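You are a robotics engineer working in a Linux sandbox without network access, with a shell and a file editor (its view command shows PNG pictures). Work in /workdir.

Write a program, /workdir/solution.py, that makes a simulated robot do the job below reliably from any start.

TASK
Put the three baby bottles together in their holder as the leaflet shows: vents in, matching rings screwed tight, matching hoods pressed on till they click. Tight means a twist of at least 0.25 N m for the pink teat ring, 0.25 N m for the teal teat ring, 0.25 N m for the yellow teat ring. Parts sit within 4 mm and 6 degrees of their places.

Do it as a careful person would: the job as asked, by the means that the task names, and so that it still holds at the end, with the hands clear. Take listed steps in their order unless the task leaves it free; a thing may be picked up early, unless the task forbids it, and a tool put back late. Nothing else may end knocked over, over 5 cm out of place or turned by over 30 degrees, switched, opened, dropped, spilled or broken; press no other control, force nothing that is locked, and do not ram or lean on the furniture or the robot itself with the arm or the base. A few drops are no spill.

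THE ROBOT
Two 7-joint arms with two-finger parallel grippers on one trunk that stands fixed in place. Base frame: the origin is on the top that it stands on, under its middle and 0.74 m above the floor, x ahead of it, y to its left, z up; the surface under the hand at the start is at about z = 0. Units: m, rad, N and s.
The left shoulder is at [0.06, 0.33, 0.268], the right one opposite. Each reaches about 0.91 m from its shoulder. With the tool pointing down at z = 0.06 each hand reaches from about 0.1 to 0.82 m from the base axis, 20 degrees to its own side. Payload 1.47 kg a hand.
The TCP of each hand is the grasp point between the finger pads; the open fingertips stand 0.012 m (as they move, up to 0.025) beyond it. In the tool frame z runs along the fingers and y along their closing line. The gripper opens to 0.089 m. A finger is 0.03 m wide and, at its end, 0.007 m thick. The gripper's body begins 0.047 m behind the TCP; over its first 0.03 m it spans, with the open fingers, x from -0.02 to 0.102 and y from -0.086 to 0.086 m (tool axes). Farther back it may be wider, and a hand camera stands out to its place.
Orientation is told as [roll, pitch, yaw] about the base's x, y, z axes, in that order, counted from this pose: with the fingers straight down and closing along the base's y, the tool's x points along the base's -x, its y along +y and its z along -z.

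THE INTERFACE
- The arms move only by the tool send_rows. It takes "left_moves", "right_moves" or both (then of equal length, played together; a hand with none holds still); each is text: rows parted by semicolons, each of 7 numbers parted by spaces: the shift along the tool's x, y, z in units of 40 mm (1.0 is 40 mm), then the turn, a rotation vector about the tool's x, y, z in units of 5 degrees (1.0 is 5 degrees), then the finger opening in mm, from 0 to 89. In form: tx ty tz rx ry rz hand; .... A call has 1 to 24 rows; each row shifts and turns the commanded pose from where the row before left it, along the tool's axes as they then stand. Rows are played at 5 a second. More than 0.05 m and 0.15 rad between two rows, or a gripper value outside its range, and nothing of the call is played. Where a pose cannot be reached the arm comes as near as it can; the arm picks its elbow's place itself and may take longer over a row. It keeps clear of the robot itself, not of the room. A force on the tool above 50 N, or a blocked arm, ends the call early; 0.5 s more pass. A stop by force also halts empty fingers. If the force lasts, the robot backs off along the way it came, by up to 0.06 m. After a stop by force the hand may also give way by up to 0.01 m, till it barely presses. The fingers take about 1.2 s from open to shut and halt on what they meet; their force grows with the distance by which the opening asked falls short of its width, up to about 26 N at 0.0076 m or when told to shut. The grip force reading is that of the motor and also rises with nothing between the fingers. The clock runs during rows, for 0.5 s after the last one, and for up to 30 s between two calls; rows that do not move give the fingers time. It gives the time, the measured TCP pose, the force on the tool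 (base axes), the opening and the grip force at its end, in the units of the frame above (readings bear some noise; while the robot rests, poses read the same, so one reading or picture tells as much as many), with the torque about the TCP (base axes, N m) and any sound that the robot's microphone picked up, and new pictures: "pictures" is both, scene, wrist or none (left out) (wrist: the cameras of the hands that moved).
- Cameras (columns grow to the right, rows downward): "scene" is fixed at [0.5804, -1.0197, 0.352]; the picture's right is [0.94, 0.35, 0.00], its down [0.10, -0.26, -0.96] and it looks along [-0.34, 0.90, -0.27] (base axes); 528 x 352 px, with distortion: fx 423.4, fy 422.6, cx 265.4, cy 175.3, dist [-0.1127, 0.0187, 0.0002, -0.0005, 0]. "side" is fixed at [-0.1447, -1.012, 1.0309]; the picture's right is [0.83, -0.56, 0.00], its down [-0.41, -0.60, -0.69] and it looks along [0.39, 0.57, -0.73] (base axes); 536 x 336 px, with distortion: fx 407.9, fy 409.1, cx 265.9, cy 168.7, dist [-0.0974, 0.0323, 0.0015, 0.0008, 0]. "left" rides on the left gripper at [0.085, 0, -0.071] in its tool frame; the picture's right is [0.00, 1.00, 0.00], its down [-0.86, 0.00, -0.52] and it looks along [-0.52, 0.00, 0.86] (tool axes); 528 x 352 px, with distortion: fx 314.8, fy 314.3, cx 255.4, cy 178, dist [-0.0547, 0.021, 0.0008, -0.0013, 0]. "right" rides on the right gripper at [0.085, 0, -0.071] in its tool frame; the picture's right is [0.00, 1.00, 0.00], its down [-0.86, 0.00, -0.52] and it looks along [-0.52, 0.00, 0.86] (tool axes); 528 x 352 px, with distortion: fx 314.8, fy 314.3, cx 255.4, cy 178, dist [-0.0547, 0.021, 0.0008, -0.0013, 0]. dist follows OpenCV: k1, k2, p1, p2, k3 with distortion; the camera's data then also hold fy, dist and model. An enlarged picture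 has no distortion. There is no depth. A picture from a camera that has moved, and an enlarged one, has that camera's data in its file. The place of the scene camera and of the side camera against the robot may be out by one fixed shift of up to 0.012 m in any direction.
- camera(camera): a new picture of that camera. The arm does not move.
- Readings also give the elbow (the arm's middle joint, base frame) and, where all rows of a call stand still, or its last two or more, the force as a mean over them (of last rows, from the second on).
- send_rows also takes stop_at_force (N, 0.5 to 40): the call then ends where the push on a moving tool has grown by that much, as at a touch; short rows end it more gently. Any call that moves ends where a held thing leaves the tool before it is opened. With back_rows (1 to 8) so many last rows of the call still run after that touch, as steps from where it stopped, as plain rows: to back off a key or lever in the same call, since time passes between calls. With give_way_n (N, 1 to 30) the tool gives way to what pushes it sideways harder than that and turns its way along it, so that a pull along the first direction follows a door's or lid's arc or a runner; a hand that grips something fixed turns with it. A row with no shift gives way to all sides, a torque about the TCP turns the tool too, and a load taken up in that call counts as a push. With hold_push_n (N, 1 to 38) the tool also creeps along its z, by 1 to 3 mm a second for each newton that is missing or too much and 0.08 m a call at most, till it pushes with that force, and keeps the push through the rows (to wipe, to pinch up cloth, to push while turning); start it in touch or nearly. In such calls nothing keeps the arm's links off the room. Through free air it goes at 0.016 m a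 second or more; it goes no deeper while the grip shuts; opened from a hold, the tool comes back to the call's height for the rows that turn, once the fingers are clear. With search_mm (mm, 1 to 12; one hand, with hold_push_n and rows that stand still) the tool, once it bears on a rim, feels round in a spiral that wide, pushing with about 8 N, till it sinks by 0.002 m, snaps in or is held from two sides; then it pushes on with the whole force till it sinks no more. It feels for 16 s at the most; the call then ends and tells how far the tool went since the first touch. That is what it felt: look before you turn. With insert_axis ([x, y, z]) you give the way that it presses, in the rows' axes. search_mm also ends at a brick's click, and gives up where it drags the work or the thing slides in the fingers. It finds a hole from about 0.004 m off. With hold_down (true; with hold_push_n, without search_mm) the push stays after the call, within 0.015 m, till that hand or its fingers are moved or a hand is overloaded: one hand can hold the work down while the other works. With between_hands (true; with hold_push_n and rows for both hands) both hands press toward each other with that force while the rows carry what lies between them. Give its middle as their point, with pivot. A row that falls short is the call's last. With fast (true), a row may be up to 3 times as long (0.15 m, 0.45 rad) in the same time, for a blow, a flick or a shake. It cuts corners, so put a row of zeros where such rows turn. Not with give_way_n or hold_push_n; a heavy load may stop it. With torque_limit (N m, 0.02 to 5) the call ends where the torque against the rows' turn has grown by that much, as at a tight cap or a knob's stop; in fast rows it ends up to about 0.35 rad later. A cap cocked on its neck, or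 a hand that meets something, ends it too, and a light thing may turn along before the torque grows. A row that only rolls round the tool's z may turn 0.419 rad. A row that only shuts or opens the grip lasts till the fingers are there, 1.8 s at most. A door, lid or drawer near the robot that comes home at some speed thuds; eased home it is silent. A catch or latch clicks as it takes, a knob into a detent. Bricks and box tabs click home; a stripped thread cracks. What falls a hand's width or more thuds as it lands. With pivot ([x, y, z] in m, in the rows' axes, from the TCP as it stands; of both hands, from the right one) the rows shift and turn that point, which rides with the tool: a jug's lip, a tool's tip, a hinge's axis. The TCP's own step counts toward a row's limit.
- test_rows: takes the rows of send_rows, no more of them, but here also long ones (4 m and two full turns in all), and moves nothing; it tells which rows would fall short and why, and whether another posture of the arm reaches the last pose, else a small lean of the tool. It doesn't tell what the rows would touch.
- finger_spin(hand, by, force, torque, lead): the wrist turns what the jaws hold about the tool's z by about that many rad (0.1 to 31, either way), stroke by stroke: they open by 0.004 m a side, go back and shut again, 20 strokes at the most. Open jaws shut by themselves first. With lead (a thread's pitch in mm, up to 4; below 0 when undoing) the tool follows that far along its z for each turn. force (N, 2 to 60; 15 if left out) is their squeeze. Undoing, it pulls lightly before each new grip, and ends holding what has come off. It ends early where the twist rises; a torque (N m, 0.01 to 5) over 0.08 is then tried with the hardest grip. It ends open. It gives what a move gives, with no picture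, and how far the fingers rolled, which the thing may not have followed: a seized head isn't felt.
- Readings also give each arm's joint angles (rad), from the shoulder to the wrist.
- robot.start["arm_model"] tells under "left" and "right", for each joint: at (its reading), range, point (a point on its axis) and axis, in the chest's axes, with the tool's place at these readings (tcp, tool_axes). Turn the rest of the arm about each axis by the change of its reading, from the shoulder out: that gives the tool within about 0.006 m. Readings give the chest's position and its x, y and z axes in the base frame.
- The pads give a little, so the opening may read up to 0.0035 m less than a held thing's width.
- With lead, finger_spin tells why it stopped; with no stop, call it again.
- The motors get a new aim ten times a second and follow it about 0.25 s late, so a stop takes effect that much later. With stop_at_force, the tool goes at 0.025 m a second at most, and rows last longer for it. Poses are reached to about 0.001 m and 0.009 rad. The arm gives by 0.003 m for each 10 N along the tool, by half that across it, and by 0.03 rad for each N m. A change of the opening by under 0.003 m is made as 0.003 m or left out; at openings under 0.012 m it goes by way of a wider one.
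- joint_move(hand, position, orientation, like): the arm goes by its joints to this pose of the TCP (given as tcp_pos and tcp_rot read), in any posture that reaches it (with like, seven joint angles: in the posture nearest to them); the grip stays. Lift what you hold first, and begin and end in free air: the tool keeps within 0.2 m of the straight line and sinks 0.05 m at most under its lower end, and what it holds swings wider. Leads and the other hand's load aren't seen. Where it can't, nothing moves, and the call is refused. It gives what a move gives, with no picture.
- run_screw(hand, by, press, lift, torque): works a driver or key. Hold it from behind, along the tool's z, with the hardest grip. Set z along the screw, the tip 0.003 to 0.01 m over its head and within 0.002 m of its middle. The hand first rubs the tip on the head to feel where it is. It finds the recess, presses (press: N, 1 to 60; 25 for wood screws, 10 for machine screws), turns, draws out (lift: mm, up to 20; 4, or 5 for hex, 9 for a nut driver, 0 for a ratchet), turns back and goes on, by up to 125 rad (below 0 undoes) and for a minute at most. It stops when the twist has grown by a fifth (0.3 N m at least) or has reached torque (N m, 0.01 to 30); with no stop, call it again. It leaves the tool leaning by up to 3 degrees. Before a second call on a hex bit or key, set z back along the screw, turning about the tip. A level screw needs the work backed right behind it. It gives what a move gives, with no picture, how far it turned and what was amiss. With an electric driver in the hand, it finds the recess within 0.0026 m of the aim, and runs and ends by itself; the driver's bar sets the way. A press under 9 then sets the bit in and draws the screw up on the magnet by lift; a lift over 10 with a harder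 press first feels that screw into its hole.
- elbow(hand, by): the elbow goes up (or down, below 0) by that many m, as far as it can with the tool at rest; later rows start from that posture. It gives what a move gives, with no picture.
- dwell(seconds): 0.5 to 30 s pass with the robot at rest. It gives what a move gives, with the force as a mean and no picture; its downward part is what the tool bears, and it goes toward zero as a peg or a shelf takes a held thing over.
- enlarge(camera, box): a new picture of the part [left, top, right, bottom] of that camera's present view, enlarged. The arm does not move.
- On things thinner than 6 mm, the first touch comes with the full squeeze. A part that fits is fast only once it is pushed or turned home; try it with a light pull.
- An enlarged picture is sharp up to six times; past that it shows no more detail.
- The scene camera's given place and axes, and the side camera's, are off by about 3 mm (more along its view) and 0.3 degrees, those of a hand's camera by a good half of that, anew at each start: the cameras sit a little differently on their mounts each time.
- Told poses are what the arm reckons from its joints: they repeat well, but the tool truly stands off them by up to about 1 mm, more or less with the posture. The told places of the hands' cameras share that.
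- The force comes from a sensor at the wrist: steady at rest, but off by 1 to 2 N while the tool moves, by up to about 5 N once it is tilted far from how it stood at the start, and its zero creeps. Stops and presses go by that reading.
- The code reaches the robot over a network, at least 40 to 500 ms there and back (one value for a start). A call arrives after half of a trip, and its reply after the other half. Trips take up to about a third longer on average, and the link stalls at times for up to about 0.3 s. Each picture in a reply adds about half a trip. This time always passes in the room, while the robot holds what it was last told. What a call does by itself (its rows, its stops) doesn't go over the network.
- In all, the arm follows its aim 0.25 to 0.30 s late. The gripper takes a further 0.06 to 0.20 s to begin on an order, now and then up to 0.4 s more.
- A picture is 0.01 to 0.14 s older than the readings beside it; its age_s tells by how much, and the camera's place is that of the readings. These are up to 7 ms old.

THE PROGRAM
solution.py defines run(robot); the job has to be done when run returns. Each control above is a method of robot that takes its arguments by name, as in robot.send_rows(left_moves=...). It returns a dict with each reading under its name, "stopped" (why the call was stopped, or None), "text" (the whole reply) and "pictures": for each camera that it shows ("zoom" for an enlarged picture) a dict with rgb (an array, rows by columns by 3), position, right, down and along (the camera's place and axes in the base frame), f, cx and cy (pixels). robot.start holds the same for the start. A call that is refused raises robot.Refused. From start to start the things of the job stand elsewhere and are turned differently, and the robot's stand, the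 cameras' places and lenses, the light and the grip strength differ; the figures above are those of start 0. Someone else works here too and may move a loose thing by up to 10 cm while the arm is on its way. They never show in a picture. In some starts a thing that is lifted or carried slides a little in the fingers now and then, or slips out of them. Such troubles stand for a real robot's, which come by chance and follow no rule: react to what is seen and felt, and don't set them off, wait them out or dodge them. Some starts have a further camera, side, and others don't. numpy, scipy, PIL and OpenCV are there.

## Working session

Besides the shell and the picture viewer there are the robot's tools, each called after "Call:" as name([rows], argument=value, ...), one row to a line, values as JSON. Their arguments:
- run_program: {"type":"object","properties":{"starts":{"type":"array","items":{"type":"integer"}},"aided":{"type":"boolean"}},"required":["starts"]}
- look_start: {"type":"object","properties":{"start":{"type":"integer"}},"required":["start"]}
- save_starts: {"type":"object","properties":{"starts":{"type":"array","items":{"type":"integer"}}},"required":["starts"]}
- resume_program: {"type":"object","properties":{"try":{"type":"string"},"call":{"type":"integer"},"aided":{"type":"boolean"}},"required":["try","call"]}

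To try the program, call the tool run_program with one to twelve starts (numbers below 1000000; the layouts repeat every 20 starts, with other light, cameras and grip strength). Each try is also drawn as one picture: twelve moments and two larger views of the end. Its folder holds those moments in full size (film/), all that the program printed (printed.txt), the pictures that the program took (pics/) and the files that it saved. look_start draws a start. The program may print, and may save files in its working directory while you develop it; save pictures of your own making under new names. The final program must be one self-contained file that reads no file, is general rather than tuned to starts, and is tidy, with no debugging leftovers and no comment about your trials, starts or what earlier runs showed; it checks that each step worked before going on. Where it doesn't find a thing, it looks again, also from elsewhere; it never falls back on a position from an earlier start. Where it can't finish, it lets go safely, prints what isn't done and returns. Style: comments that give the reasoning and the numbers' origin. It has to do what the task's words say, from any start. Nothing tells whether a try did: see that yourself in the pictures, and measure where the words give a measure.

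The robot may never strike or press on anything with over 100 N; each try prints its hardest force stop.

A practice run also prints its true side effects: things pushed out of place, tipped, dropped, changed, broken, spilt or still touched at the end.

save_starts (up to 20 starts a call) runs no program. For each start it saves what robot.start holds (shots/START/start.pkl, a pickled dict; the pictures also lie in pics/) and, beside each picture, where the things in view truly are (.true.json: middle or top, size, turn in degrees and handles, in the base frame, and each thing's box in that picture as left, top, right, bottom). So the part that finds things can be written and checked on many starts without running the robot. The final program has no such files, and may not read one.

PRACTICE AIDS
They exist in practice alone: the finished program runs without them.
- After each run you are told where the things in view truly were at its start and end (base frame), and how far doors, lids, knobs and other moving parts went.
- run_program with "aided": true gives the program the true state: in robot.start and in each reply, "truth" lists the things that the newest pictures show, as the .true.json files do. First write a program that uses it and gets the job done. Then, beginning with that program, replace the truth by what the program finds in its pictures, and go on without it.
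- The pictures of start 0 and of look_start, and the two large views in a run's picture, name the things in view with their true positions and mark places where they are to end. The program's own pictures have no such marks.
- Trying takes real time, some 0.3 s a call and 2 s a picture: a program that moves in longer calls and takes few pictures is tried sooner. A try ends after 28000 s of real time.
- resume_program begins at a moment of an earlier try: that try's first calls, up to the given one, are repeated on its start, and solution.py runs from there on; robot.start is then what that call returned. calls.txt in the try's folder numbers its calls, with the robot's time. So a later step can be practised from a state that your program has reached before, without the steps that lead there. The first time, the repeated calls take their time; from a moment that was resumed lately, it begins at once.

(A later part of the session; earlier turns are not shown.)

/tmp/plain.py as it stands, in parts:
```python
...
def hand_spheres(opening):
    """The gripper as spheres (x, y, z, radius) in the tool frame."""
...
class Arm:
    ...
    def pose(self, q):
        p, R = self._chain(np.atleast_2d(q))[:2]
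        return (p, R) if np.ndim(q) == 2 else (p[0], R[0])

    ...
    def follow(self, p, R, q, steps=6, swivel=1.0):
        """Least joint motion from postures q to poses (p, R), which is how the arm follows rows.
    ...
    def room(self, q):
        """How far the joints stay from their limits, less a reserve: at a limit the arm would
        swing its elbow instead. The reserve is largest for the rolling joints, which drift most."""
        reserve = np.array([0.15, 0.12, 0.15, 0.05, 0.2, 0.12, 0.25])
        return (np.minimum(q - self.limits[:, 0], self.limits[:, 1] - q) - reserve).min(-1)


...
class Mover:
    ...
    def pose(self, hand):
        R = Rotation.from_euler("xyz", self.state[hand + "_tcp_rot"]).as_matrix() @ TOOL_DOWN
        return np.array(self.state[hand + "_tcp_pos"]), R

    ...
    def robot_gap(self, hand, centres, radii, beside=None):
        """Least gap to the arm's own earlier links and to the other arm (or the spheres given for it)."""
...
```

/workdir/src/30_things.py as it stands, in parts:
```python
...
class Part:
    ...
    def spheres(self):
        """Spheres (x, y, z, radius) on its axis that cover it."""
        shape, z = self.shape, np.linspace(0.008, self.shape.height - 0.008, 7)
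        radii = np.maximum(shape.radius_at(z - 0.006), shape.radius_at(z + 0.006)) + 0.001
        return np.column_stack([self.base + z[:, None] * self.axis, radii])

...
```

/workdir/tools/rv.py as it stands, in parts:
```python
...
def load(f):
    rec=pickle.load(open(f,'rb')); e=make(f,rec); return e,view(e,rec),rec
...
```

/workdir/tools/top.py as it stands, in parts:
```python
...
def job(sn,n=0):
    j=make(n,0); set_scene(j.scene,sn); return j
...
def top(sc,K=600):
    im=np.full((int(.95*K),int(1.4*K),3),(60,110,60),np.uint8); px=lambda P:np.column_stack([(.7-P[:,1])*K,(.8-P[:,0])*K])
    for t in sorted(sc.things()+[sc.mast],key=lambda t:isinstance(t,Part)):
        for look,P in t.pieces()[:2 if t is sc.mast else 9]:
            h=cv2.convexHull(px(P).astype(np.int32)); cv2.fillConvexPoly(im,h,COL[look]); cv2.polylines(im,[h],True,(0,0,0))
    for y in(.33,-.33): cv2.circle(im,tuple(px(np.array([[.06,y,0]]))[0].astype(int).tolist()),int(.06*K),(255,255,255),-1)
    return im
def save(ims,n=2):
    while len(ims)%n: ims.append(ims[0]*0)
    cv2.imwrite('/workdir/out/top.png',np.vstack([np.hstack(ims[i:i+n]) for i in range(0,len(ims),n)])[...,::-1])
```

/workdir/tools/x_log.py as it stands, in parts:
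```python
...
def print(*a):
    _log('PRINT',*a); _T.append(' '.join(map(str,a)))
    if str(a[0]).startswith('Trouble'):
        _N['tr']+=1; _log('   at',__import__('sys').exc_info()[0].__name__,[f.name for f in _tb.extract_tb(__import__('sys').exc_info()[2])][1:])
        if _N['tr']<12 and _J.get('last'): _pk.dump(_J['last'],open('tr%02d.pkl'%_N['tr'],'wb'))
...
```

```bash
cd /workdir; cat src/50_motion.py
```

```text
# ----------------------------------------------------------------------------- moving


class Trouble(Exception):
    """A step did not work; whoever catches this looks again and tries anew."""


class Replan(Trouble):
    """Things are about where they were, but the plan won't do; no survey is needed."""


class Mast(Fixture):
    """The clamp and pole between the arms, triangulated from pictures, and ample room for the head
    on top of the pole. Its x is the base's -y."""
    BOXES = [((0, 0, 0.04), (0.052, 0.052, 0.05), 0), ((0, -0.028, 0.10), (0.03, 0.105, 0.025), 0),
             ((0, -0.095, 0.46), (0.02, 0.02, 0.38), 0.253), ((0, -0.13, 0.98), (0.11, 0.20, 0.24), 0)]


class Unseen(Fixture):
    """Until the leaflet is found, the far side of the table counts as taken up to above its height."""
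    BOXES = [((0.85, 0, 0), (0.27, 1, 0.29), 0), ((0.85, 0, 0), (0.37, 1, 0.19), 0)]


class Scene:
    """What is believed to be where."""

    def __init__(self):
        self.parts = [Part(shape, "blue" if shape is VENT else colour) for shape in SHAPES for colour in COLOURS]
        self.stacks = {colour: [] for colour in COLOURS}  # the parts in each well, from the bottom up
        self.holder = self.stand = self.leaflet = None
        self.mast = Mast(yaw=-np.pi / 2)
        self.crowded = []  # points round which the hands have lacked room

    def things(self):
        return [part for part in self.parts if part.seen] + [f for f in (self.holder, self.stand, self.leaflet) if f]

    def loose(self):
        return [part for part in self.parts if not any(part in stack for stack in self.stacks.values())]

    def seat(self, part, colour):
        """The part as it would sit next in a well."""
        stack = self.stacks[colour]
        below = stack[-1].base if stack else self.holder.well(colour)
        return part.copy([below[0], below[1], part.shape.seat], UP)

    def fits(self, part, colour):
        """Does a part come next in a well?"""
        return part.colour in (colour, "blue") and SHAPES.index(part.shape) == len(self.stacks[colour])

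    def under(self, colour):
        return [self.holder, *self.stacks[colour]]

    def distance(self, points, skip=()):
        """From each point to the nearest thing, up to 0.15 m; the table itself is not counted."""
        far_side = self.leaflet.wall_distance(points) if self.leaflet else Unseen().distance(points)
        out = np.minimum(np.minimum(self.mast.distance(points), far_side), 0.15)
        low = points[..., 2] < 0.36
        for thing in self.things():
            if thing not in skip:
                out[low] = np.minimum(out[low], thing.distance(points[low]))
        return out


def sphere_gaps(a, ra, b, rb):
    """Least gap between two sets of spheres, for each of the leading index's cases."""
    a, b = a.astype(np.float32), b.astype(np.float32)
    square = (a * a).sum(-1)[..., None] + (b * b).sum(-1)[..., None, :] - 2 * a @ np.swapaxes(b, -1, -2)
    return (np.sqrt(np.maximum(square, 0)) - (ra[:, None] + rb).astype(np.float32)).min((-1, -2))


class Mover:
    """The robot's two arms: where they are, what they hold, and how to move them safely."""

    THING_GAP, ROBOT_GAP = 0.025, 0.025  # kept on the way from one place to the next
    TRAVEL_HEIGHT = 0.14  # above any loose part, even one that someone has moved meanwhile

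    def __init__(self, robot, scene):
        self.robot, self.scene, self.state = robot, scene, robot.start
        chest = np.array(robot.start["chest position"])
        self.arms = {h: Arm(robot.start["arm_model"][h], chest) for h in HANDS}
        self.aim = {h: self.pose(h) for h in HANDS}  # the commanded pose, which rows start from
        self.asked = {h: self.opening(h) for h in HANDS}  # the commanded opening
        self.load = {h: None for h in HANDS}  # the part in the hand, placed in the tool's frame
        self.unreached = {h: [] for h in HANDS}  # postures from which the robot would not go on
        self.heard = ""  # the sounds so far
        self.random = np.random.default_rng(0)

    # --- readings

    def pose(self, hand):
        R = Rotation.from_euler("xyz", self.state[hand + "_tcp_rot"]).as_matrix() @ TOOL_DOWN
        return np.array(self.state[hand + "_tcp_pos"]), R

    def joints(self, hand):
        return np.array(self.state[hand + "_joint angles"])

    def opening(self, hand):
        return self.state[hand + "_opening"]

    def force(self, hand):
        return np.array(self.state[hand + "_wrist_force"])

    def call(self, name, **arguments):
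        self.state = getattr(self.robot, name)(**arguments)
        self.heard += str(self.state.get("heard") or "")

    # --- clearances

    def tool_spheres(self, hand):
        spheres = hand_spheres(self.opening(hand))
        return np.vstack([spheres, self.load[hand].spheres()]) if self.load[hand] else spheres

    def body(self, hand, q=None):
        """The spheres of an arm as it stands, or in a posture."""
        centres, radii = self.arms[hand].spheres(self.joints(hand) if q is None else q, self.tool_spheres(hand))
        return centres[0], radii

    def robot_gap(self, hand, centres, radii, beside=None):
        """Least gap to the arm's own earlier links and to the other arm (or the spheres given for it)."""
        link = np.append(self.arms[hand].link, np.full(len(radii) - len(ARM_SPHERES), 8))
        gap = sphere_gaps(centres, radii, *(beside or self.body(other(hand))))
        # The spheres are some 5 mm fatter than the links, which shows where the arm folds up;
        # from its own column, though, the robot keeps 10 mm more than they do.
        for late, early, leeway in ((link >= 5, link <= 1, -0.003), (link >= 5, link == 2, 0.012),
                                    (link == 8, (link == 3) | (link == 4), 0.012)):
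            gap = np.minimum(gap, leeway + sphere_gaps(centres[:, late], radii[late], centres[:, early], radii[early]))
        return gap

    def gaps(self, hand, q, spheres, skip=(), beside=None):
        """For each posture: least gap to the things, to the table and to the robot."""
        centres, radii = self.arms[hand].spheres(q, spheres)
        moving = np.append(self.arms[hand].link >= 2, np.ones(len(spheres), bool))
        things = (self.scene.distance(centres[:, moving], skip) - radii[moving]).min(1)
        table = (centres[:, moving, 2] - radii[moving]).min(1)
        return things, table, self.robot_gap(hand, centres, radii, beside)

    def slack(self, hand, q):
        """By how much each posture is clear enough for travelling. The elbow has to be up, too:
        joint_move swaps a posture in which it rises by less than about a quarter for another one."""
        things, table, robot = self.gaps(hand, q, self.tool_spheres(hand))
        return np.minimum.reduce([things - self.THING_GAP, (table - self.TRAVEL_HEIGHT) / 3, robot - self.ROBOT_GAP,
                                  (self.arms[hand].elbow_rise(q) - 0.28) / 10])

    # --- travelling by the joints

    def route(self, hand, goal):
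        """Postures that lead to the goal in straight joint moves (a two-tree random search), or None."""
        start = self.joints(hand)
        at_ends = self.slack(hand, np.array([start, goal]))

        def between(a, b):
            return a + (b - a) * np.linspace(0, 1, int(np.abs(b - a).max() / 0.04) + 2)[:, None]

        def fine(q):
            # An end may itself be tight; the demand then grows with the distance from it.
            allowed = [s - 0.003 + 0.02 * np.abs(q - e).max(1) for s, e in zip(at_ends, (start, goal))]
            return self.slack(hand, q) >= np.minimum(0, np.minimum(*allowed))

        def grow(tree, towards):
            near = int(np.argmin(norm((np.array([q for q, _ in tree]) - towards) * JOINT_WEIGHTS)))
            line = between(tree[near][0], towards)
            good = fine(line)
            steps = len(line) - 1 if good.all() else np.argmin(good) - 3
            if steps > 0:
                tree.append((line[steps], near))
            return good.all()

        def branch(tree):
            path, i = [], len(tree) - 1
            while i is not None:
                path.append(tree[i][0])
                i = tree[i][1]
            return path

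        trees = [(start, None)], [(goal, None)]
        joined = grow(trees[0], goal)
        for attempt in range(500):
            if joined:
                break
            a, b = trees[attempt % 2], trees[1 - attempt % 2]
            # The tight spots are at the ends, so half of the samples lie round one of them.
            sample = start + (goal - start) * np.clip(self.random.uniform(-0.5, 1.5, 1 + 6 * (attempt % 3 == 0)), 0, 1)
            sample += self.random.normal(size=7) * [1, 1, 0.4, 1, 0.6, 1, 1] * min(0.25 + attempt / 150, 0.8)
            sample[1] -= 0.3  # leaning back draws the hand in and up
            sample[5] = max(sample[5], min(start[5], goal[5], 0.4))  # the wrist is not flipped without need
            limits = self.arms[hand].limits
            grow(a, np.clip(sample, limits[:, 0] + 0.2, limits[:, 1] - 0.15))
            joined = grow(b, a[-1][0])
        if not joined:
            return None
        path = branch(trees[0])[::-1] + branch(trees[1])[1:] if len(trees[1]) > 1 else branch(trees[0])[::-1]
        if norm(path[-1] - goal) > 1e-9:
            path.append(goal)
        short = [0]
        while short[-1] < len(path) - 1:
            short.append(next(j for j in range(len(path) - 1, short[-1], -1)
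                              if j == short[-1] + 1 or fine(between(path[short[-1]], path[j])).all()))
        return [path[i] for i in short]

    def legs(self, hand, a, b, bow):
        """Split a joint move till each leg is one that joint_move takes as it is: the tool within
        bow of its chord (0.2 m are allowed) and 0.035 m under its lower end (0.05 m are allowed).
        It also tips a load the shortest way from its first slant to its last, whatever the joints do."""
        share = np.linspace(0, 1, 11)[:, None]
        p, R = self.arms[hand].pose(a + (b - a) * share)
        chord, slant = (x[0] + (x[-1] - x[0]) * share for x in (p, R[:, 2]))
        if (norm(p - chord).max() < bow and p[:, 2].min() > min(p[0, 2], p[-1, 2]) - 0.035
                and not (self.load[hand] and (angle_between(R[:, 2], slant).max() > 0.08 or abs(b[6] - a[6]) > 2.5))):
            return [b]
        return self.legs(hand, a, (a + b) / 2, bow) + self.legs(hand, (a + b) / 2, b, bow)

    def travel(self, hand, goal):
        """Go to a posture along a checked route; False if there is none. Where the robot refuses a
        leg or takes another posture than the one asked, a new route is sought from there."""
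        for attempt in range(4):
            path = self.route(hand, goal)
            if path is None:
                return False
            legs = [q for a, b in zip(path, path[1:]) for q in self.legs(hand, a, b, 0.15 / (1 + 2 * attempt))]
            if all(self.leg(hand, q) for q in legs):
                return True
        return False

    def leg(self, hand, q):
        """One joint move. With a load the robot refuses some, near a straight wrist; the tool is then
        led along the same path by rows. Tells whether the arm has come to about that posture."""
        arm, start = self.arms[hand], self.joints(hand)
        p, R = arm.pose(q)
        try:
            self.call("joint_move", hand=hand, position=p.tolist(), like=q.tolist(),
                      orientation=Rotation.from_matrix(R @ TOOL_DOWN).as_euler("xyz").tolist())
        except self.robot.Refused:
            if not self.load[hand]:
                return False
            count = int(np.abs(q - start) @ [1, 1, 1, 1, 0.4, 0.4, 0.4] / 0.04) + 2  # within a row's limits
            self.trace(hand, list(zip(*arm.pose(np.linspace(start, q, count)[1:]))))
        now, axes = self.pose(hand)
        there = not self.state["stopped"] and norm(now - p) < 0.005 and norm(turn_between(axes, R)) < 0.05
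        self.aim[hand] = (p, R) if there else (now, axes)
        if self.state["stopped"]:
            raise Trouble(f"the {hand} arm was stopped: {self.state['stopped']}")
        return there and np.abs(self.joints(hand) - q).max() < 0.5

    def parked(self, hand):
        """Out to the side, with the tool down."""
        arm = self.arms[hand]
        return np.array([arm.side * arm.axes[0, 2] * 1.35, -0.35, 0, 2.05, 0, 1.44, np.clip(self.joints(hand)[6], -2.5, 2.5)])

    def park(self, hand):
        return np.abs(self.joints(hand) - self.parked(hand)).max() < 0.2 or self.travel(hand, self.parked(hand))

    def use(self, hand):
        """Get the other arm out of this one's way, this one giving way first if it has to."""
        if not (self.park(other(hand)) or (self.park(hand) and self.park(other(hand)))):
            raise Trouble(f"no clear way for the {other(hand)} arm")

    # --- moving by rows

    def trace(self, hand, poses, **options):
        """Lead the tool through poses, one a row. Gives why the call stopped, or None."""
        for first in range(0, len(poses), 24):
            chain, lines = [self.aim[hand]] + poses[first:first + 24], []
            for (p0, R0), (p, R) in zip(chain, chain[1:]):
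                numbers = [*((p - p0) @ R0 / 0.04), *(np.degrees(turn_between(R0, R)) / 5), self.asked[hand] * 1000]
                lines.append(" ".join(f"{n:.5f}" for n in numbers))
            self.call("send_rows", **{hand + "_moves": ";".join(lines)}, **options)
            # After a stop or a held push, the robot's aim is about where the tool is.
            self.aim[hand] = self.pose(hand) if self.state["stopped"] or "hold_push_n" in options else chain[-1]
            if self.state["stopped"]:
                return self.state["stopped"]

    def rows(self, hand, p=None, R=None, step=0.025, least=1, **options):
        """Move the tool straight to (p, R), by step or 0.1 rad a row at the most."""
        p0, R0 = self.aim[hand]
        shift, spin = np.zeros(3) if p is None else p - p0, np.zeros(3) if R is None else turn_between(R0, R)
        count = int(max(least, np.ceil(norm(shift) / step), np.ceil(norm(spin) / 0.1)))
        return self.trace(hand, [(p0 + shift * k, R0 @ turn(spin * k)) for k in np.arange(1, count + 1) / count], **options)

    def slide(self, hand, p, R=None, **options):
        """A straight move that has to get there. Rows that the robot can't follow end short silently."""
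        R = self.aim[hand][1] if R is None else R
        for _ in range(3):  # after a stop the aim is known only to a few mm, which a second go makes up
            stopped = self.rows(hand, p, R, **options)
            now, axes = self.pose(hand)
            if not stopped and norm(now - p) < 0.0015 and norm(turn_between(axes, R)) < 0.02:
                return
            self.aim[hand] = now, axes
            if stopped or norm(now - p) > 0.02:
                break
        if stopped:
            raise Trouble(f"the {hand} hand was stopped: {stopped}")
        if norm(now - p) > 0.003 or norm(turn_between(axes, R)) > 0.05:
            self.unreached[hand].append(self.joints(hand))
            raise Replan(f"the {hand} hand can't get there")

    def grip(self, hand, opening):
        self.asked[hand] = min(opening, FULLY_OPEN)
        self.rows(hand)

    def press(self, hand, newtons, free, deepest):
        """Push down with a force, free being the reading in the air, but not below the TCP height
        deepest. The arm gives 0.3 mm a newton; 1.5 mm a row keeps the push from overshooting."""
        for _ in range(5):
            short = newtons - (self.force(hand)[2] - free)
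            if abs(short) < 1.5 or (short > 0 and self.pose(hand)[0][2] < deepest):
                break
            self.rows(hand, self.aim[hand][0] - UP * np.clip(short * 0.0003, -0.012, 0.004), step=0.0015)
```

```bash
cd /workdir; cat src/20_arms.py; grep -B12 "PRINT" runs/034_start31/log.txt | grep -E "rows|pick|JM" | head -24 | cut -c1-220
```

```text
# ----------------------------------------------------------------------------- the robot's body

# The right arm as spheres (link, x, y, z, radius), from its foot and with all joints at zero,
# laid over pictures of it. The left arm is its mirror image.
ARM_SPHERES = np.array([
    (0, 0, 0, -0.022, 0.068), (0, 0, 0, 0.04, 0.054), (0, 0, 0, 0.08, 0.054), (0, 0, 0, 0.12, 0.054),
    (0, 0, 0, 0.16, 0.054), (0, -0.085, 0, 0.035, 0.035),
    (1, 0, 0, 0.21, 0.054), (1, 0, 0, 0.268, 0.056), (1, 0, 0.035, 0.268, 0.056),
    (2, 0, 0.085, 0.268, 0.055), (2, 0, 0.085, 0.32, 0.05), (2, 0, 0.075, 0.37, 0.052),
    (2, 0, 0.03, 0.385, 0.054), (2, 0, 0, 0.40, 0.056), (2, 0, 0, 0.455, 0.052),
    (3, 0.015, 0, 0.51, 0.054), (3, 0.0525, 0, 0.561, 0.054), (3, 0.0525, -0.03, 0.561, 0.052),
    (4, 0.0525, -0.085, 0.561, 0.048), (4, 0.02, -0.075, 0.60, 0.046), (4, -0.02, -0.035, 0.63, 0.05),
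    (4, -0.025, 0, 0.675, 0.047), (4, -0.025, 0, 0.725, 0.044),
    (5, -0.025, 0, 0.775, 0.043), (5, -0.025, -0.035, 0.815, 0.042), (5, -0.025, -0.06, 0.86, 0.038),
    (5, -0.025, -0.058, 0.9035, 0.043),
    (6, -0.025, 0, 0.9035, 0.045), (6, -0.06, 0, 0.9035, 0.043), (6, -0.101, 0, 0.905, 0.047),
    (6, -0.101, 0, 0.945, 0.043), (7, -0.101, 0, 0.985, 0.044)])

CAMERA_AT = np.array([0.085, 0.0, -0.071])  # the hand camera in the tool frame, as specified
CAMERA_AXES = np.column_stack([(0, 1, 0), unit((-0.86, 0, -0.52)), unit((-0.52, 0, 0.86))])
FULLY_OPEN = 0.089
JOINT_WEIGHTS = np.array([1.5, 1.5, 1.0, 1.0, 0.6, 0.6, 0.35])  # how much of the arm each joint swings


def finger_reach(opening):
    """How far the fingertips stand beyond the TCP. They swing on 55 mm links, which gives the
    specified 12 mm when open and 25 mm at the most."""
    return np.sqrt(0.055 ** 2 - (opening / 2 - 0.009) ** 2) - 0.030


def hand_spheres(opening):
    """The gripper as spheres (x, y, z, radius) in the tool frame."""
    tip, pad = finger_reach(opening), opening / 2
    # The knuckle's corner lies 50 mm from its hinge, 0.45 rad outside the link to the finger.
    link = np.arctan2(pad - 0.009, tip + 0.030) + 0.45
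    hinge, boss = np.array([0.035, -0.091]), np.array([pad + 0.026, tip - 0.061])
    corner = hinge + 0.050 * np.array([np.sin(link), np.cos(link)])
    pads, rest = [], []
    for side in (-1, 1):
        for x in (-0.0122, -0.004, 0.004, 0.0122):
            pads.append((x, side * (pad + 0.0035), tip - 0.0035, 0.004))
        for back in (0.011, 0.02, 0.029, 0.037):
            pads += [(x, side * (pad + 0.006), tip - back, 0.006) for x in (-0.0105, 0, 0.0105)]
        for x in (-0.008, 0.008):
            rest += [(x, side * (pad + 0.011), tip - 0.046, 0.009), (x, side * boss[0], boss[1], 0.009),
                     (x, side * (pad / 2 + 0.0155), tip / 2 - 0.061, 0.008)]
        for y, z in (corner, (corner + boss) / 2, (corner + hinge) / 2):
            rest.append((0, side * y, z, 0.009))
    rest += [(x, y, -0.060, 0.015) for x in (-0.012, 0.012) for y in (-0.037, -0.013, 0.013, 0.037)]
    rest += [(0, y, -0.085, 0.031) for y in (-0.024, 0, 0.024)]
    rest += [(0, y, -0.118, 0.037) for y in (-0.02, 0.02)] + [(0, 0, -0.150, 0.044)]
    rest += [(-0.043, 0, z, 0.021) for z in (-0.099, -0.119)]  # the box on the gripper's back
    rest += [(0.092, 0, -0.083, 0.021), (0.072, 0, -0.103, 0.010), (0.058, 0, -0.116, 0.010),
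             (0.044, 0, -0.128, 0.010)]  # the camera and its bracket
    return np.array(pads + rest)


def camera_poses(place, along, rolls):
    """Tool poses that put the hand camera at a place, looking along a direction. At roll 0 the
    picture's bottom, where the fingers show, is its far side."""
    along = unit(along)
    right = unit(np.cross(UP, along))
    right = right * np.cos(rolls)[:, None] + np.cross(along, right) * np.sin(rolls)[:, None]
    R = axes_from_xz(right, np.broadcast_to(along, right.shape)) @ CAMERA_AXES.T
    return place - R @ CAMERA_AT, R


class Arm:
    """Kinematics of one arm, for many postures at once."""

    def __init__(self, model, chest):
        self.limits = np.array(model["range"], float)
        self._set_joints(np.array(model["point"]) + chest, unit(model["axis"]))
        self.tcp = np.array(model["tcp"]) + chest
        self.tool = Rotation.from_matrix(np.array(model["tool_axes"]).T).as_matrix()
        # The model is given at the start's posture: carry it back to all joints at zero.
        self.tcp, self.tool, points, axes = (a[0] for a in self._chain(-np.array([model["at"]])))
        self._set_joints(points, axes)
        self.foot = self.points[0] * [1, 1, 0]
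        self.side = np.sign(self.foot[1])  # +1 for the left arm
        self.link = ARM_SPHERES[:, 0].astype(int)
        self.centres = self.foot + ARM_SPHERES[:, 1:4] * [1, -self.side, 1]
        self.radii = ARM_SPHERES[:, 4]

    def _set_joints(self, points, axes):
        self.points, self.axes = points, axes
        self.cross = np.array([np.cross(np.eye(3), a) for a in axes])

    def _links(self, q):
        """Each link's turn and shift from the zero posture."""
        R, t = [np.tile(np.eye(3), (len(q), 1, 1))], [np.zeros((len(q), 3))]
        sin, cos = np.sin(q)[..., None, None], np.cos(q)[..., None, None]
        for j, K in enumerate(self.cross):
            joint = R[j] @ self.points[j] + t[j]
            R.append(R[j] @ (np.eye(3) + sin[:, j] * K + (1 - cos[:, j]) * (K @ K)))
            t.append(joint - R[-1] @ self.points[j])
        return np.stack(R, 1), np.stack(t, 1)

    def _chain(self, q):
        R, t = self._links(q)
        points = np.einsum("njab,jb->nja", R[:, :7], self.points) + t[:, :7]
        axes = np.einsum("njab,jb->nja", R[:, :7], self.axes)
        return R[:, 7] @ self.tcp + t[:, 7], R[:, 7] @ self.tool, points, axes

    def pose(self, q):
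        p, R = self._chain(np.atleast_2d(q))[:2]
        return (p, R) if np.ndim(q) == 2 else (p[0], R[0])

    def spheres(self, q, on_tool):
        """Centres of the arm's spheres, then of those that ride on the tool, and all radii."""
        R, t = self._links(np.atleast_2d(q))
        arm = np.einsum("nsab,sb->nsa", R[:, self.link], self.centres) + t[:, self.link]
        at_zero = self.tcp + on_tool[:, :3] @ self.tool.T
        hand = at_zero @ np.swapaxes(R[:, 7], 1, 2) + t[:, 7, None]
        return np.concatenate([arm, hand], 1), np.concatenate([self.radii, on_tool[:, 3]])

    def follow(self, p, R, q, steps=6, swivel=1.0):
        """Least joint motion from postures q to poses (p, R), which is how the arm follows rows.
        A small swivel keeps joint 3, and with it the elbow's lean. Also tells which got there."""
        q, weight = np.array(q, float), np.array([1, 1, swivel, 1, 1, 1, 1.0])
        for step in range(steps + 1):
            at, axes_now, points, axes = self._chain(q)
            miss = Rotation.from_matrix(R @ np.swapaxes(axes_now, 1, 2)).as_rotvec()
            miss = np.hstack([p - at, 0.3 * miss])  # 0.3 m makes turns comparable to shifts
            if step == steps or norm(miss).max() < 2e-5:
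                return q, norm(miss) < 5e-4
            J = np.concatenate([np.cross(axes, at[:, None] - points), 0.3 * axes], 2) * weight[:, None]
            gain = np.linalg.solve(np.swapaxes(J, 1, 2) @ J + 2e-5 * np.eye(6), miss[..., None])
            dq = (J @ gain)[..., 0] * weight
            q += dq * np.minimum(1, 0.5 / np.maximum(np.abs(dq).max(1), 1e-9))[:, None]

    def solve(self, p, R, swivels=(0.0,), flips=(1,)):
        """Elbow-up postures for the poses (p, R): (postures, index of each one's pose)."""
        index = np.tile(np.arange(len(p)), len(swivels) * len(flips))
        swivel = np.repeat(swivels, len(p) * len(flips))
        flip = np.tile(np.repeat(flips, len(p)), len(swivels))
        p, R = p[index], R[index]
        # First guess: a two-link arm reaches the wrist, and the wrist turns as a ball joint.
        upper, fore = self.points[3] - self.points[1], self.points[5] - self.points[3]
        a, b, lean_a, lean_b = norm(upper), norm(fore), np.arctan2(*upper[::2]), np.arctan2(*fore[::2])
        offset = self.tool.T @ (self.points[5] - self.tcp)
        sense = self.axes[0, 2]
        q = np.zeros((len(p), 7))
        q[:, 2] = swivel
        beside = np.zeros((len(p), 3))
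        for _ in range(3):
            wrist = p + R[:, :, 2] * offset[2] + beside - self.points[1]
            far = np.clip(norm(wrist), abs(a - b) + 0.02, a + b - 0.002)
            q[:, 1] = (np.arctan2(norm(wrist[:, :2]), wrist[:, 2]) - lean_a
                       - np.arccos((a * a + far * far - b * b) / (2 * a * far)))
            q[:, 3] = np.pi - np.arccos((a * a + b * b - far * far) / (2 * a * b)) + lean_a - lean_b
            q[:, 0], q[:, 4:] = 0, 0
            reached = self._chain(q)[2][:, 5] - self.points[1]
            q[:, 0] = sense * (np.arctan2(wrist[:, 1], wrist[:, 0]) - np.arctan2(reached[:, 1], reached[:, 0]))
            M = np.swapaxes(self._links(q)[0][:, 4], 1, 2) @ R @ self.tool.T
            q[:, 4] = sense * np.arctan2(flip * M[:, 1, 2], flip * M[:, 0, 2])
            q[:, 5] = flip * np.arccos(np.clip(M[:, 2, 2], -1, 1))
            q[:, 6] = sense * np.arctan2(flip * M[:, 2, 1], -flip * M[:, 2, 0])
            points = self._chain(q)[2]
            beside = points[:, 5] - points[:, 6]
            beside -= R[:, :, 2] * np.sum(beside * R[:, :, 2], 1)[:, None]
        q, good = self.follow(p, R, q, steps=14, swivel=0.2)
        q[:, ::2] = wrap(q[:, ::2])
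        good &= self.room(q) > 0
        return q[good], index[good]

    def elbow_rise(self, q):
        """The upward share of the direction in which the elbow stands off the line from shoulder to wrist."""
        shoulder, elbow, wrist = np.swapaxes(self._chain(q)[2][:, 1::2], 0, 1)
        line = unit(wrist - shoulder)
        return unit(np.cross(line, np.cross(elbow - shoulder, line)))[:, 2]

    def room(self, q):
        """How far the joints stay from their limits, less a reserve: at a limit the arm would
        swing its elbow instead. The reserve is largest for the rolling joints, which drift most."""
        reserve = np.array([0.15, 0.12, 0.15, 0.05, 0.2, 0.12, 0.25])
        return (np.minimum(q - self.limits[:, 0], self.limits[:, 1] - q) - reserve).min(-1)


 212.9    91 #110     rows l 1  [0.1697, 0.0287, 0.2624] F [0.5, -0.7, -0.7] Tz 0.0 op 0.0406  
 213.8    91 #111     rows l 5 {'stop_at_force': 3} [0.1695, 0.029, 0.1562] F [0.7, -0.9, -0.6] Tz 0.03 op 0.0406  
 218.7    91 #112     rows l 1  [0.1695, 0.029, 0.1563] F [0.7, -0.8, -0.6] Tz 0.03 op 0.0624  
 220.1    91 #113     rows l 3  [0.1858, -0.0092, 0.2058] F [0.7, -0.7, -0.5] Tz 0.01 op 0.0624  
 221.3    91 #114     rows l 2  [0.1902, -0.0188, 0.2344] F [0.6, -0.8, -0.5] Tz 0.01 op 0.0624  
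 222.3    92 #115 pick left blue vent lean -15 cost 3.3 at [0.4137 0.4088 0.0297] 
 222.3    92 #116     rows l 1  [0.1903, -0.0187, 0.2342] F [0.5, -0.7, -0.5] Tz 0.0 op 0.0624  
 236.0    92 #122     rows l 1  [0.296, 0.4327, 0.1624] F [-0.2, 0.2, 2.5] Tz -0.03 op 0.0624  
 236.8    92 #124     rows l 5  [0.3257, 0.4256, 0.1118] F [-0.2, 0.2, 2.3] Tz -0.02 op 0.0624  
 238.8    92 #124    at Replan ['step', 'g', 'pick', 'g', 'approach', 'slide']
 238.8    92 #125     rows l 3  [0.2958, 0.4325, 0.1627] F [0.1, 0.1, 2.2] Tz -0.02 op 0.0624  
 240.1    94 #125 pick left blue vent lean -15 cost 3.5 at [0.4116 0.4066 0.0307] 
 240.1    94 #126     rows l 1  [0.2958, 0.4328, 0.1624] F [-0.2, 0.1, 2.2] Tz -0.01 op 0.0531  
 246.7    94 #129     rows l 1  [0.2946, 0.4318, 0.1633] F [-0.2, 0.0, 2.1] Tz 0.01 op 0.0531  
 247.6    94 #131     rows l 5  [0.325, 0.425, 0.1123] F [-0.1, -0.2, 2.2] Tz 0.02 op 0.0531  
 249.7    94 #131    at Replan ['step', 'g', 'pick', 'g', 'approach', 'slide']
 249.7    94 #132     rows l 3  [0.2942, 0.4312, 0.1633] F [-0.1, 0.0, 2.0] Tz -0.01 op 0.0531  
 250.9    95 #132 pick left blue vent lean -15 cost 3.8 at [0.4115 0.4072 0.031 ] 
 250.9    95 #133     rows l 1  [0.2943, 0.4312, 0.1632] F [-0.1, 0.0, 2.3] Tz 0.0 op 0.0531  
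 256.5    95 #136     rows l 1  [0.2946, 0.4311, 0.1631] F [-0.3, 0.2, 2.1] Tz -0.02 op 0.0531  
 257.4    95 #138     rows l 5  [0.3251, 0.4253, 0.1121] F [-0.1, 0.1, 2.3] Tz -0.01 op 0.0531  
 259.4    95 #138    at Replan ['step', 'g', 'pick', 'g', 'approach', 'slide']
 259.4    95 #139     rows l 3  [0.2936, 0.4311, 0.1634] F [-0.2, 0.1, 2.0] Tz -0.01 op 0.0531  
 260.7    97 #139 pick left blue vent lean -15 cost 3.9 at [0.4114 0.4067 0.0312] 
```

```bash
cd /workdir; sed -n 120,128p runs/034_start31/calls.txt | cut -c1-400; cat > /tmp/u1.py <<'E'
import sys,glob; sys.path.insert(0,'/workdir/tools')
from top import *
for k in range(1,10):
    D=pickle.load(open('/workdir/runs/034_start31/tr%02d.pkl'%k,'rb')); j=job(D['scene'],11); m=j.mover
    q=np.array(D['state']['left_joint angles']); m.robot.set('left',q); m.state=m.robot.st
    arm=m.arms['left']; p,R=arm.pose(q)
    path=np.array([p+R[:,2]*0 + np.array([.03,-.007,-.051])*s for s in np.linspace(0,1.6,5)])
    Q,ok=arm.follow(path,np.tile(R,(5,1,1)),np.tile(q,(5,1)),steps=12)
    c,r=arm.spheres(Q,hand_spheres(.06)); print(k,q,R[:,2],'room',arm.room(Q),'gap',m.robot_gap('left',c,r),Q[-1])
print(arm.limits.T)
E
python3 /tmp/u1.py
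```

```text
120 234.7 s joint_move
121 236.0 s joint_move
122 236.8 s send_rows
123 236.8 s camera
124 238.8 s send_rows
125 240.1 s send_rows
126 242.5 s send_rows
127 244.4 s joint_move
128 246.7 s joint_move
1 [-0.902  0.152 -0.728  3.065 -1.803 -1.183 -0.068] [ 0.87  -0.181 -0.459] room [0.044 0.026 0.03  0.052 0.088] gap [0.043 0.035 0.023 0.015 0.012] [-0.853  0.693 -0.281  3.02  -1.181 -1.45  -0.481]
2 [-0.894  0.136 -0.742  3.063 -1.822 -1.171 -0.049] [ 0.866 -0.185 -0.464] room [0.046 0.026 0.028 0.049 0.084] gap [0.043 0.036 0.024 0.016 0.012] [-0.844  0.683 -0.295  3.025 -1.19  -1.442 -0.474]
3 [-0.942  0.129 -0.702  3.072 -1.82  -1.162 -0.051] [ 0.868 -0.178 -0.463] room [0.037 0.017 0.018 0.039 0.075] gap [0.041 0.032 0.02  0.012 0.008] [-0.884  0.681 -0.26   3.034 -1.18  -1.429 -0.49 ]
4 [-0.871  0.138 -0.77   3.065 -1.824 -1.176 -0.052] [ 0.867 -0.184 -0.463] room [0.044 0.024 0.026 0.047 0.082] gap [0.042 0.035 0.023 0.015 0.012] [-0.828  0.688 -0.308  3.026 -1.189 -1.456 -0.473]
5 [-0.867  0.138 -0.768  3.067 -1.817 -1.176 -0.054] [ 0.867 -0.183 -0.463] room [0.042 0.023 0.025 0.047 0.079] gap [0.042 0.034 0.022 0.015 0.011] [-0.823  0.689 -0.305  3.026 -1.181 -1.459 -0.472]
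6 [-0.918  0.129 -0.723  3.065 -1.824 -1.166 -0.045] [ 0.867 -0.181 -0.463] room [0.044 0.024 0.024 0.045 0.08 ] gap [0.042 0.035 0.023 0.014 0.011] [-0.863  0.678 -0.282  3.029 -1.189 -1.434 -0.479]
7 [-0.853  0.14  -0.782  3.065 -1.817 -1.178 -0.054] [ 0.867 -0.183 -0.464] room [0.044 0.025 0.027 0.049 0.075] gap [0.043 0.035 0.023 0.015 0.012] [-0.812  0.691 -0.315  3.024 -1.182 -1.463 -0.468]
8 [-0.915  0.131 -0.728  3.068 -1.822 -1.168 -0.058] [ 0.868 -0.18  -0.462] room [0.041 0.021 0.022 0.043 0.079] gap [0.042 0.034 0.022 0.013 0.01 ] [-0.862  0.682 -0.28   3.03  -1.185 -1.439 -0.49 ]
9 [-0.876  0.133 -0.759  3.063 -1.822 -1.171 -0.044] [ 0.866 -0.185 -0.465] room [0.046 0.026 0.027 0.049 0.084] gap [0.043 0.036 0.024 0.016 0.013] [-0.828  0.682 -0.306  3.025 -1.188 -1.449 -0.466]
[[-3.054 -2.025 -3.054 -0.052 -3.054 -1.658 -3.054]
 [ 3.054  2.059  3.054  3.159  3.054  3.107  3.054]]
```

```bash
cd /workdir; cat > /tmp/u2.py <<'E'
import sys,glob; sys.path.insert(0,'/workdir/tools')
from top import *
ims=[]
for f,k in (('034_start30/sv02.pkl','post'),('034_start31/tr01.pkl','scene')):
    D=pickle.load(open('/workdir/runs/'+f,'rb')); j=job(D[k]); ims.append(top(j.scene))
save(ims)
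E
python3 /tmp/u2.py; grep -E "pick|put " runs/031_start10/log.txt | grep vent | cut -c1-150;  grep -E "pick|put " runs/031_start11/log.txt | grep vent | cut -c1-150; grep " 10 " /tmp/t10.txt | cut -c1-250
```

```text
 148.8    16 #93 pick right blue vent lean -50 cost 1.0 at [0.2959 0.1084 0.0325] 
 166.8    16 #103 put right blue vent lean -50 cost 0.9 at [ 0.3129 -0.0375  0.1553] pink
 185.4    18 #117 pick right blue vent lean -72 cost 1.9 at [ 0.4418 -0.0465  0.0355] 
 201.2    18 #127 put right blue vent lean -72 cost 1.7 at [ 0.3214 -0.1313  0.1508] teal
 555.6    44 #308 pick right blue vent lean -60 cost 0.7 at [0.4841 0.0166 0.0344] 
 575.4    45 #318 put right blue vent lean -60 cost 2.4 at [ 0.3155 -0.2134  0.1537] yellow
 174.6    16 #96 pick left blue vent lean -40 cost 1.1 at [0.1774 0.2189 0.0324] 
 193.1    17 #107 put left blue vent lean -40 cost 0.6 at [0.1672 0.0337 0.1563] pink
 212.2    18 #121 pick left blue vent lean -50 cost 0.7 at [0.5014 0.2156 0.0351] 
 234.6    19 #134 put left blue vent lean -50 cost 0.9 at [0.252  0.0007 0.1553] teal
 394.2    31 #216 pick left blue vent lean -50 cost 1.3 at [0.3803 0.4138 0.0351] 
 420.0    31 #228 put left blue vent lean -50 cost 1.2 at [ 0.3349 -0.0273  0.1553] yellow
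0 10 FAIL 92s b:R0/0.3 >R0/0.1 b:R0/0.1 >R0/0.1 b:R-15/0.3 >R-15/0.2 v:L-40/1.4 >L-40/0.6 v:L-60/1.8 >L-60/1.2 ROOM(blue vent) !the blue vent can't be reached. ROOM(blue vent) !the blue vent can't be reached. ROOM(blue vent) !the blue vent can't be r
1 10 FAIL 72s b:R0/0.3 >R0/0.1 b:R0/0.1 >R0/0.1 b:R-15/0.3 >R-15/0.2 v:L-40/1.3 >L-40/0.6 v:L-72/1.8 >L-72/1.7 ROOM(blue vent) !the blue vent can't be reached. ROOM(blue vent) !the blue vent can't be reached. ROOM(blue vent) !the blue vent can't be r
```

View /workdir/out/top.png

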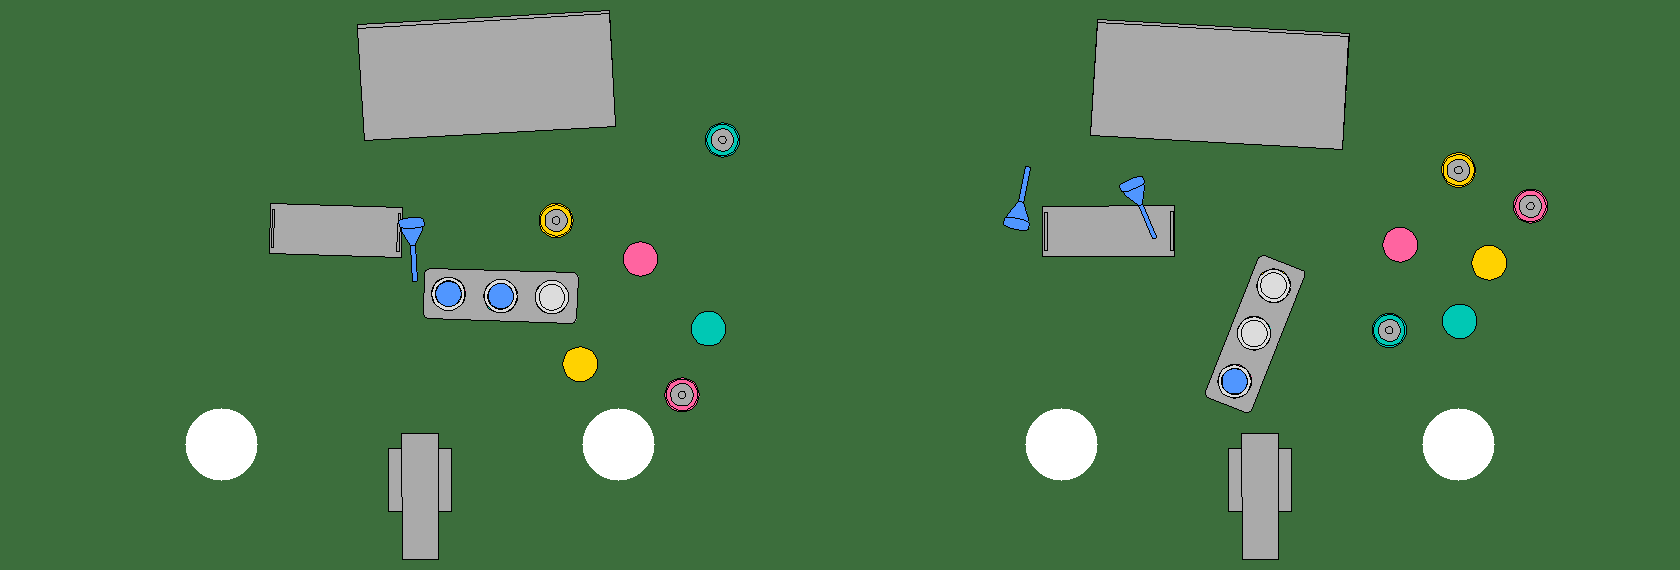

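```bash
cd /workdir; grep -v "    rows" runs/031_start10/log.txt | awk '$1>200 && $1<560' | grep -E "pick|put|push|PRINT|make_room" | cut -c1-170; grep -n "def pushing" -A22 runs/031_start10/solution.py;  grep -v "    rows" runs/031_start11/log.txt | awk '$1>240 && $1<400' | grep -E "pick|put|push|PRINT|make_room" | cut -c1-170
```

```text
 201.2    18 #127 put right blue vent lean -72 cost 1.7 at [ 0.3214 -0.1313  0.1508] teal
 219.1    19 #140 push right blue vent lean 72 cost 2.6 at [ 0.3847 -0.0137  0.0384] 
 281.4    23 #173 push right blue vent lean 72 cost 2.5 at [ 0.391  -0.0125  0.0378] 
 354.8    28 #209 push left blue vent lean 72 cost 2.8 at [ 0.3982 -0.0043  0.0441] 
 421.9    33 #242 push right blue vent lean 72 cost 3.3 at [ 0.4083 -0.0111  0.0377] 
 489.0    39 #275 push left blue vent lean 72 cost 2.7 at [ 0.4165 -0.0037  0.0434] 
 555.6    44 #308 pick right blue vent lean -60 cost 0.7 at [0.4841 0.0166 0.0344] 
1653:    def pushing(self, part, seat, under):
1654-        """Ways to slide a part that lies against something out along its length, with the shut
1655-        fingertips behind one end (or on a vent's cone), 12 mm above its axis."""
1656-        ends = (1, 0.045 if part.shape is VENT else -0.024), (-1, part.shape.height + 0.024)
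1657-        for far, (sense, z) in itertools.product((0.05, 0.08, 0.11), ends if abs(part.axis[2]) < 0.6 else ()):
1658-            shift = sense * far * unit(part.axis * [1, 1, 0])
1659-            if (self.gaps_along(part, [0 * UP, shift], [part]).min() > -0.008
1660-                    and self.transfer(part, part.copy(part.base + shift), seat, under)):
1661-                stroke = shift * (1 + 0.01 / far)  # the fingers start 10 mm short of it
1662-                ways = [way for hand in HANDS for lean in np.radians([-110, -87, -72, 72, 87, 110])
1663-                        for way in self.ways(hand, Hold(part, lean, z, 0, finger_reach(0.012) + 0.012, 0.012), part, 0,
1664-                                             lift=[0 * UP, stroke, shift + 0.01 * UP, shift + 0.12 * UP])]
1665-                if ways:
1666-                    return sorted(ways, key=lambda way: way.cost)
1667-
1668-    def pressing(self, stack):
1669-        """Ways to bring the shut fingertips 5 mm over a hood's flat top; if the tool has to lean,
1670-        their lower corner goes over the middle."""
1671-        hood = stack[-1]
1672-        holds = [Hold(hood, lean, HOOD.height, -0.012 * np.sign(lean), finger_reach(0.012) + 0.005, 0.012)
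1673-                 for lean in np.radians([0, -15, 15, -30, 30])]
1674-        return sorted((way for hand in HANDS for hold in holds for way in self.ways(hand, hold, hood, 0, stack[:-1])),
1675-                      key=lambda way: way.cost)
 254.3    21 #148 push left blue vent lean -87 cost 1.5 at [0.4882 0.4124 0.0416] 
 317.5    25 #181 push left blue vent lean -87 cost 1.5 at [0.4694 0.4152 0.0451] 
 394.2    31 #216 pick left blue vent lean -50 cost 1.3 at [0.3803 0.4138 0.0351] 
```

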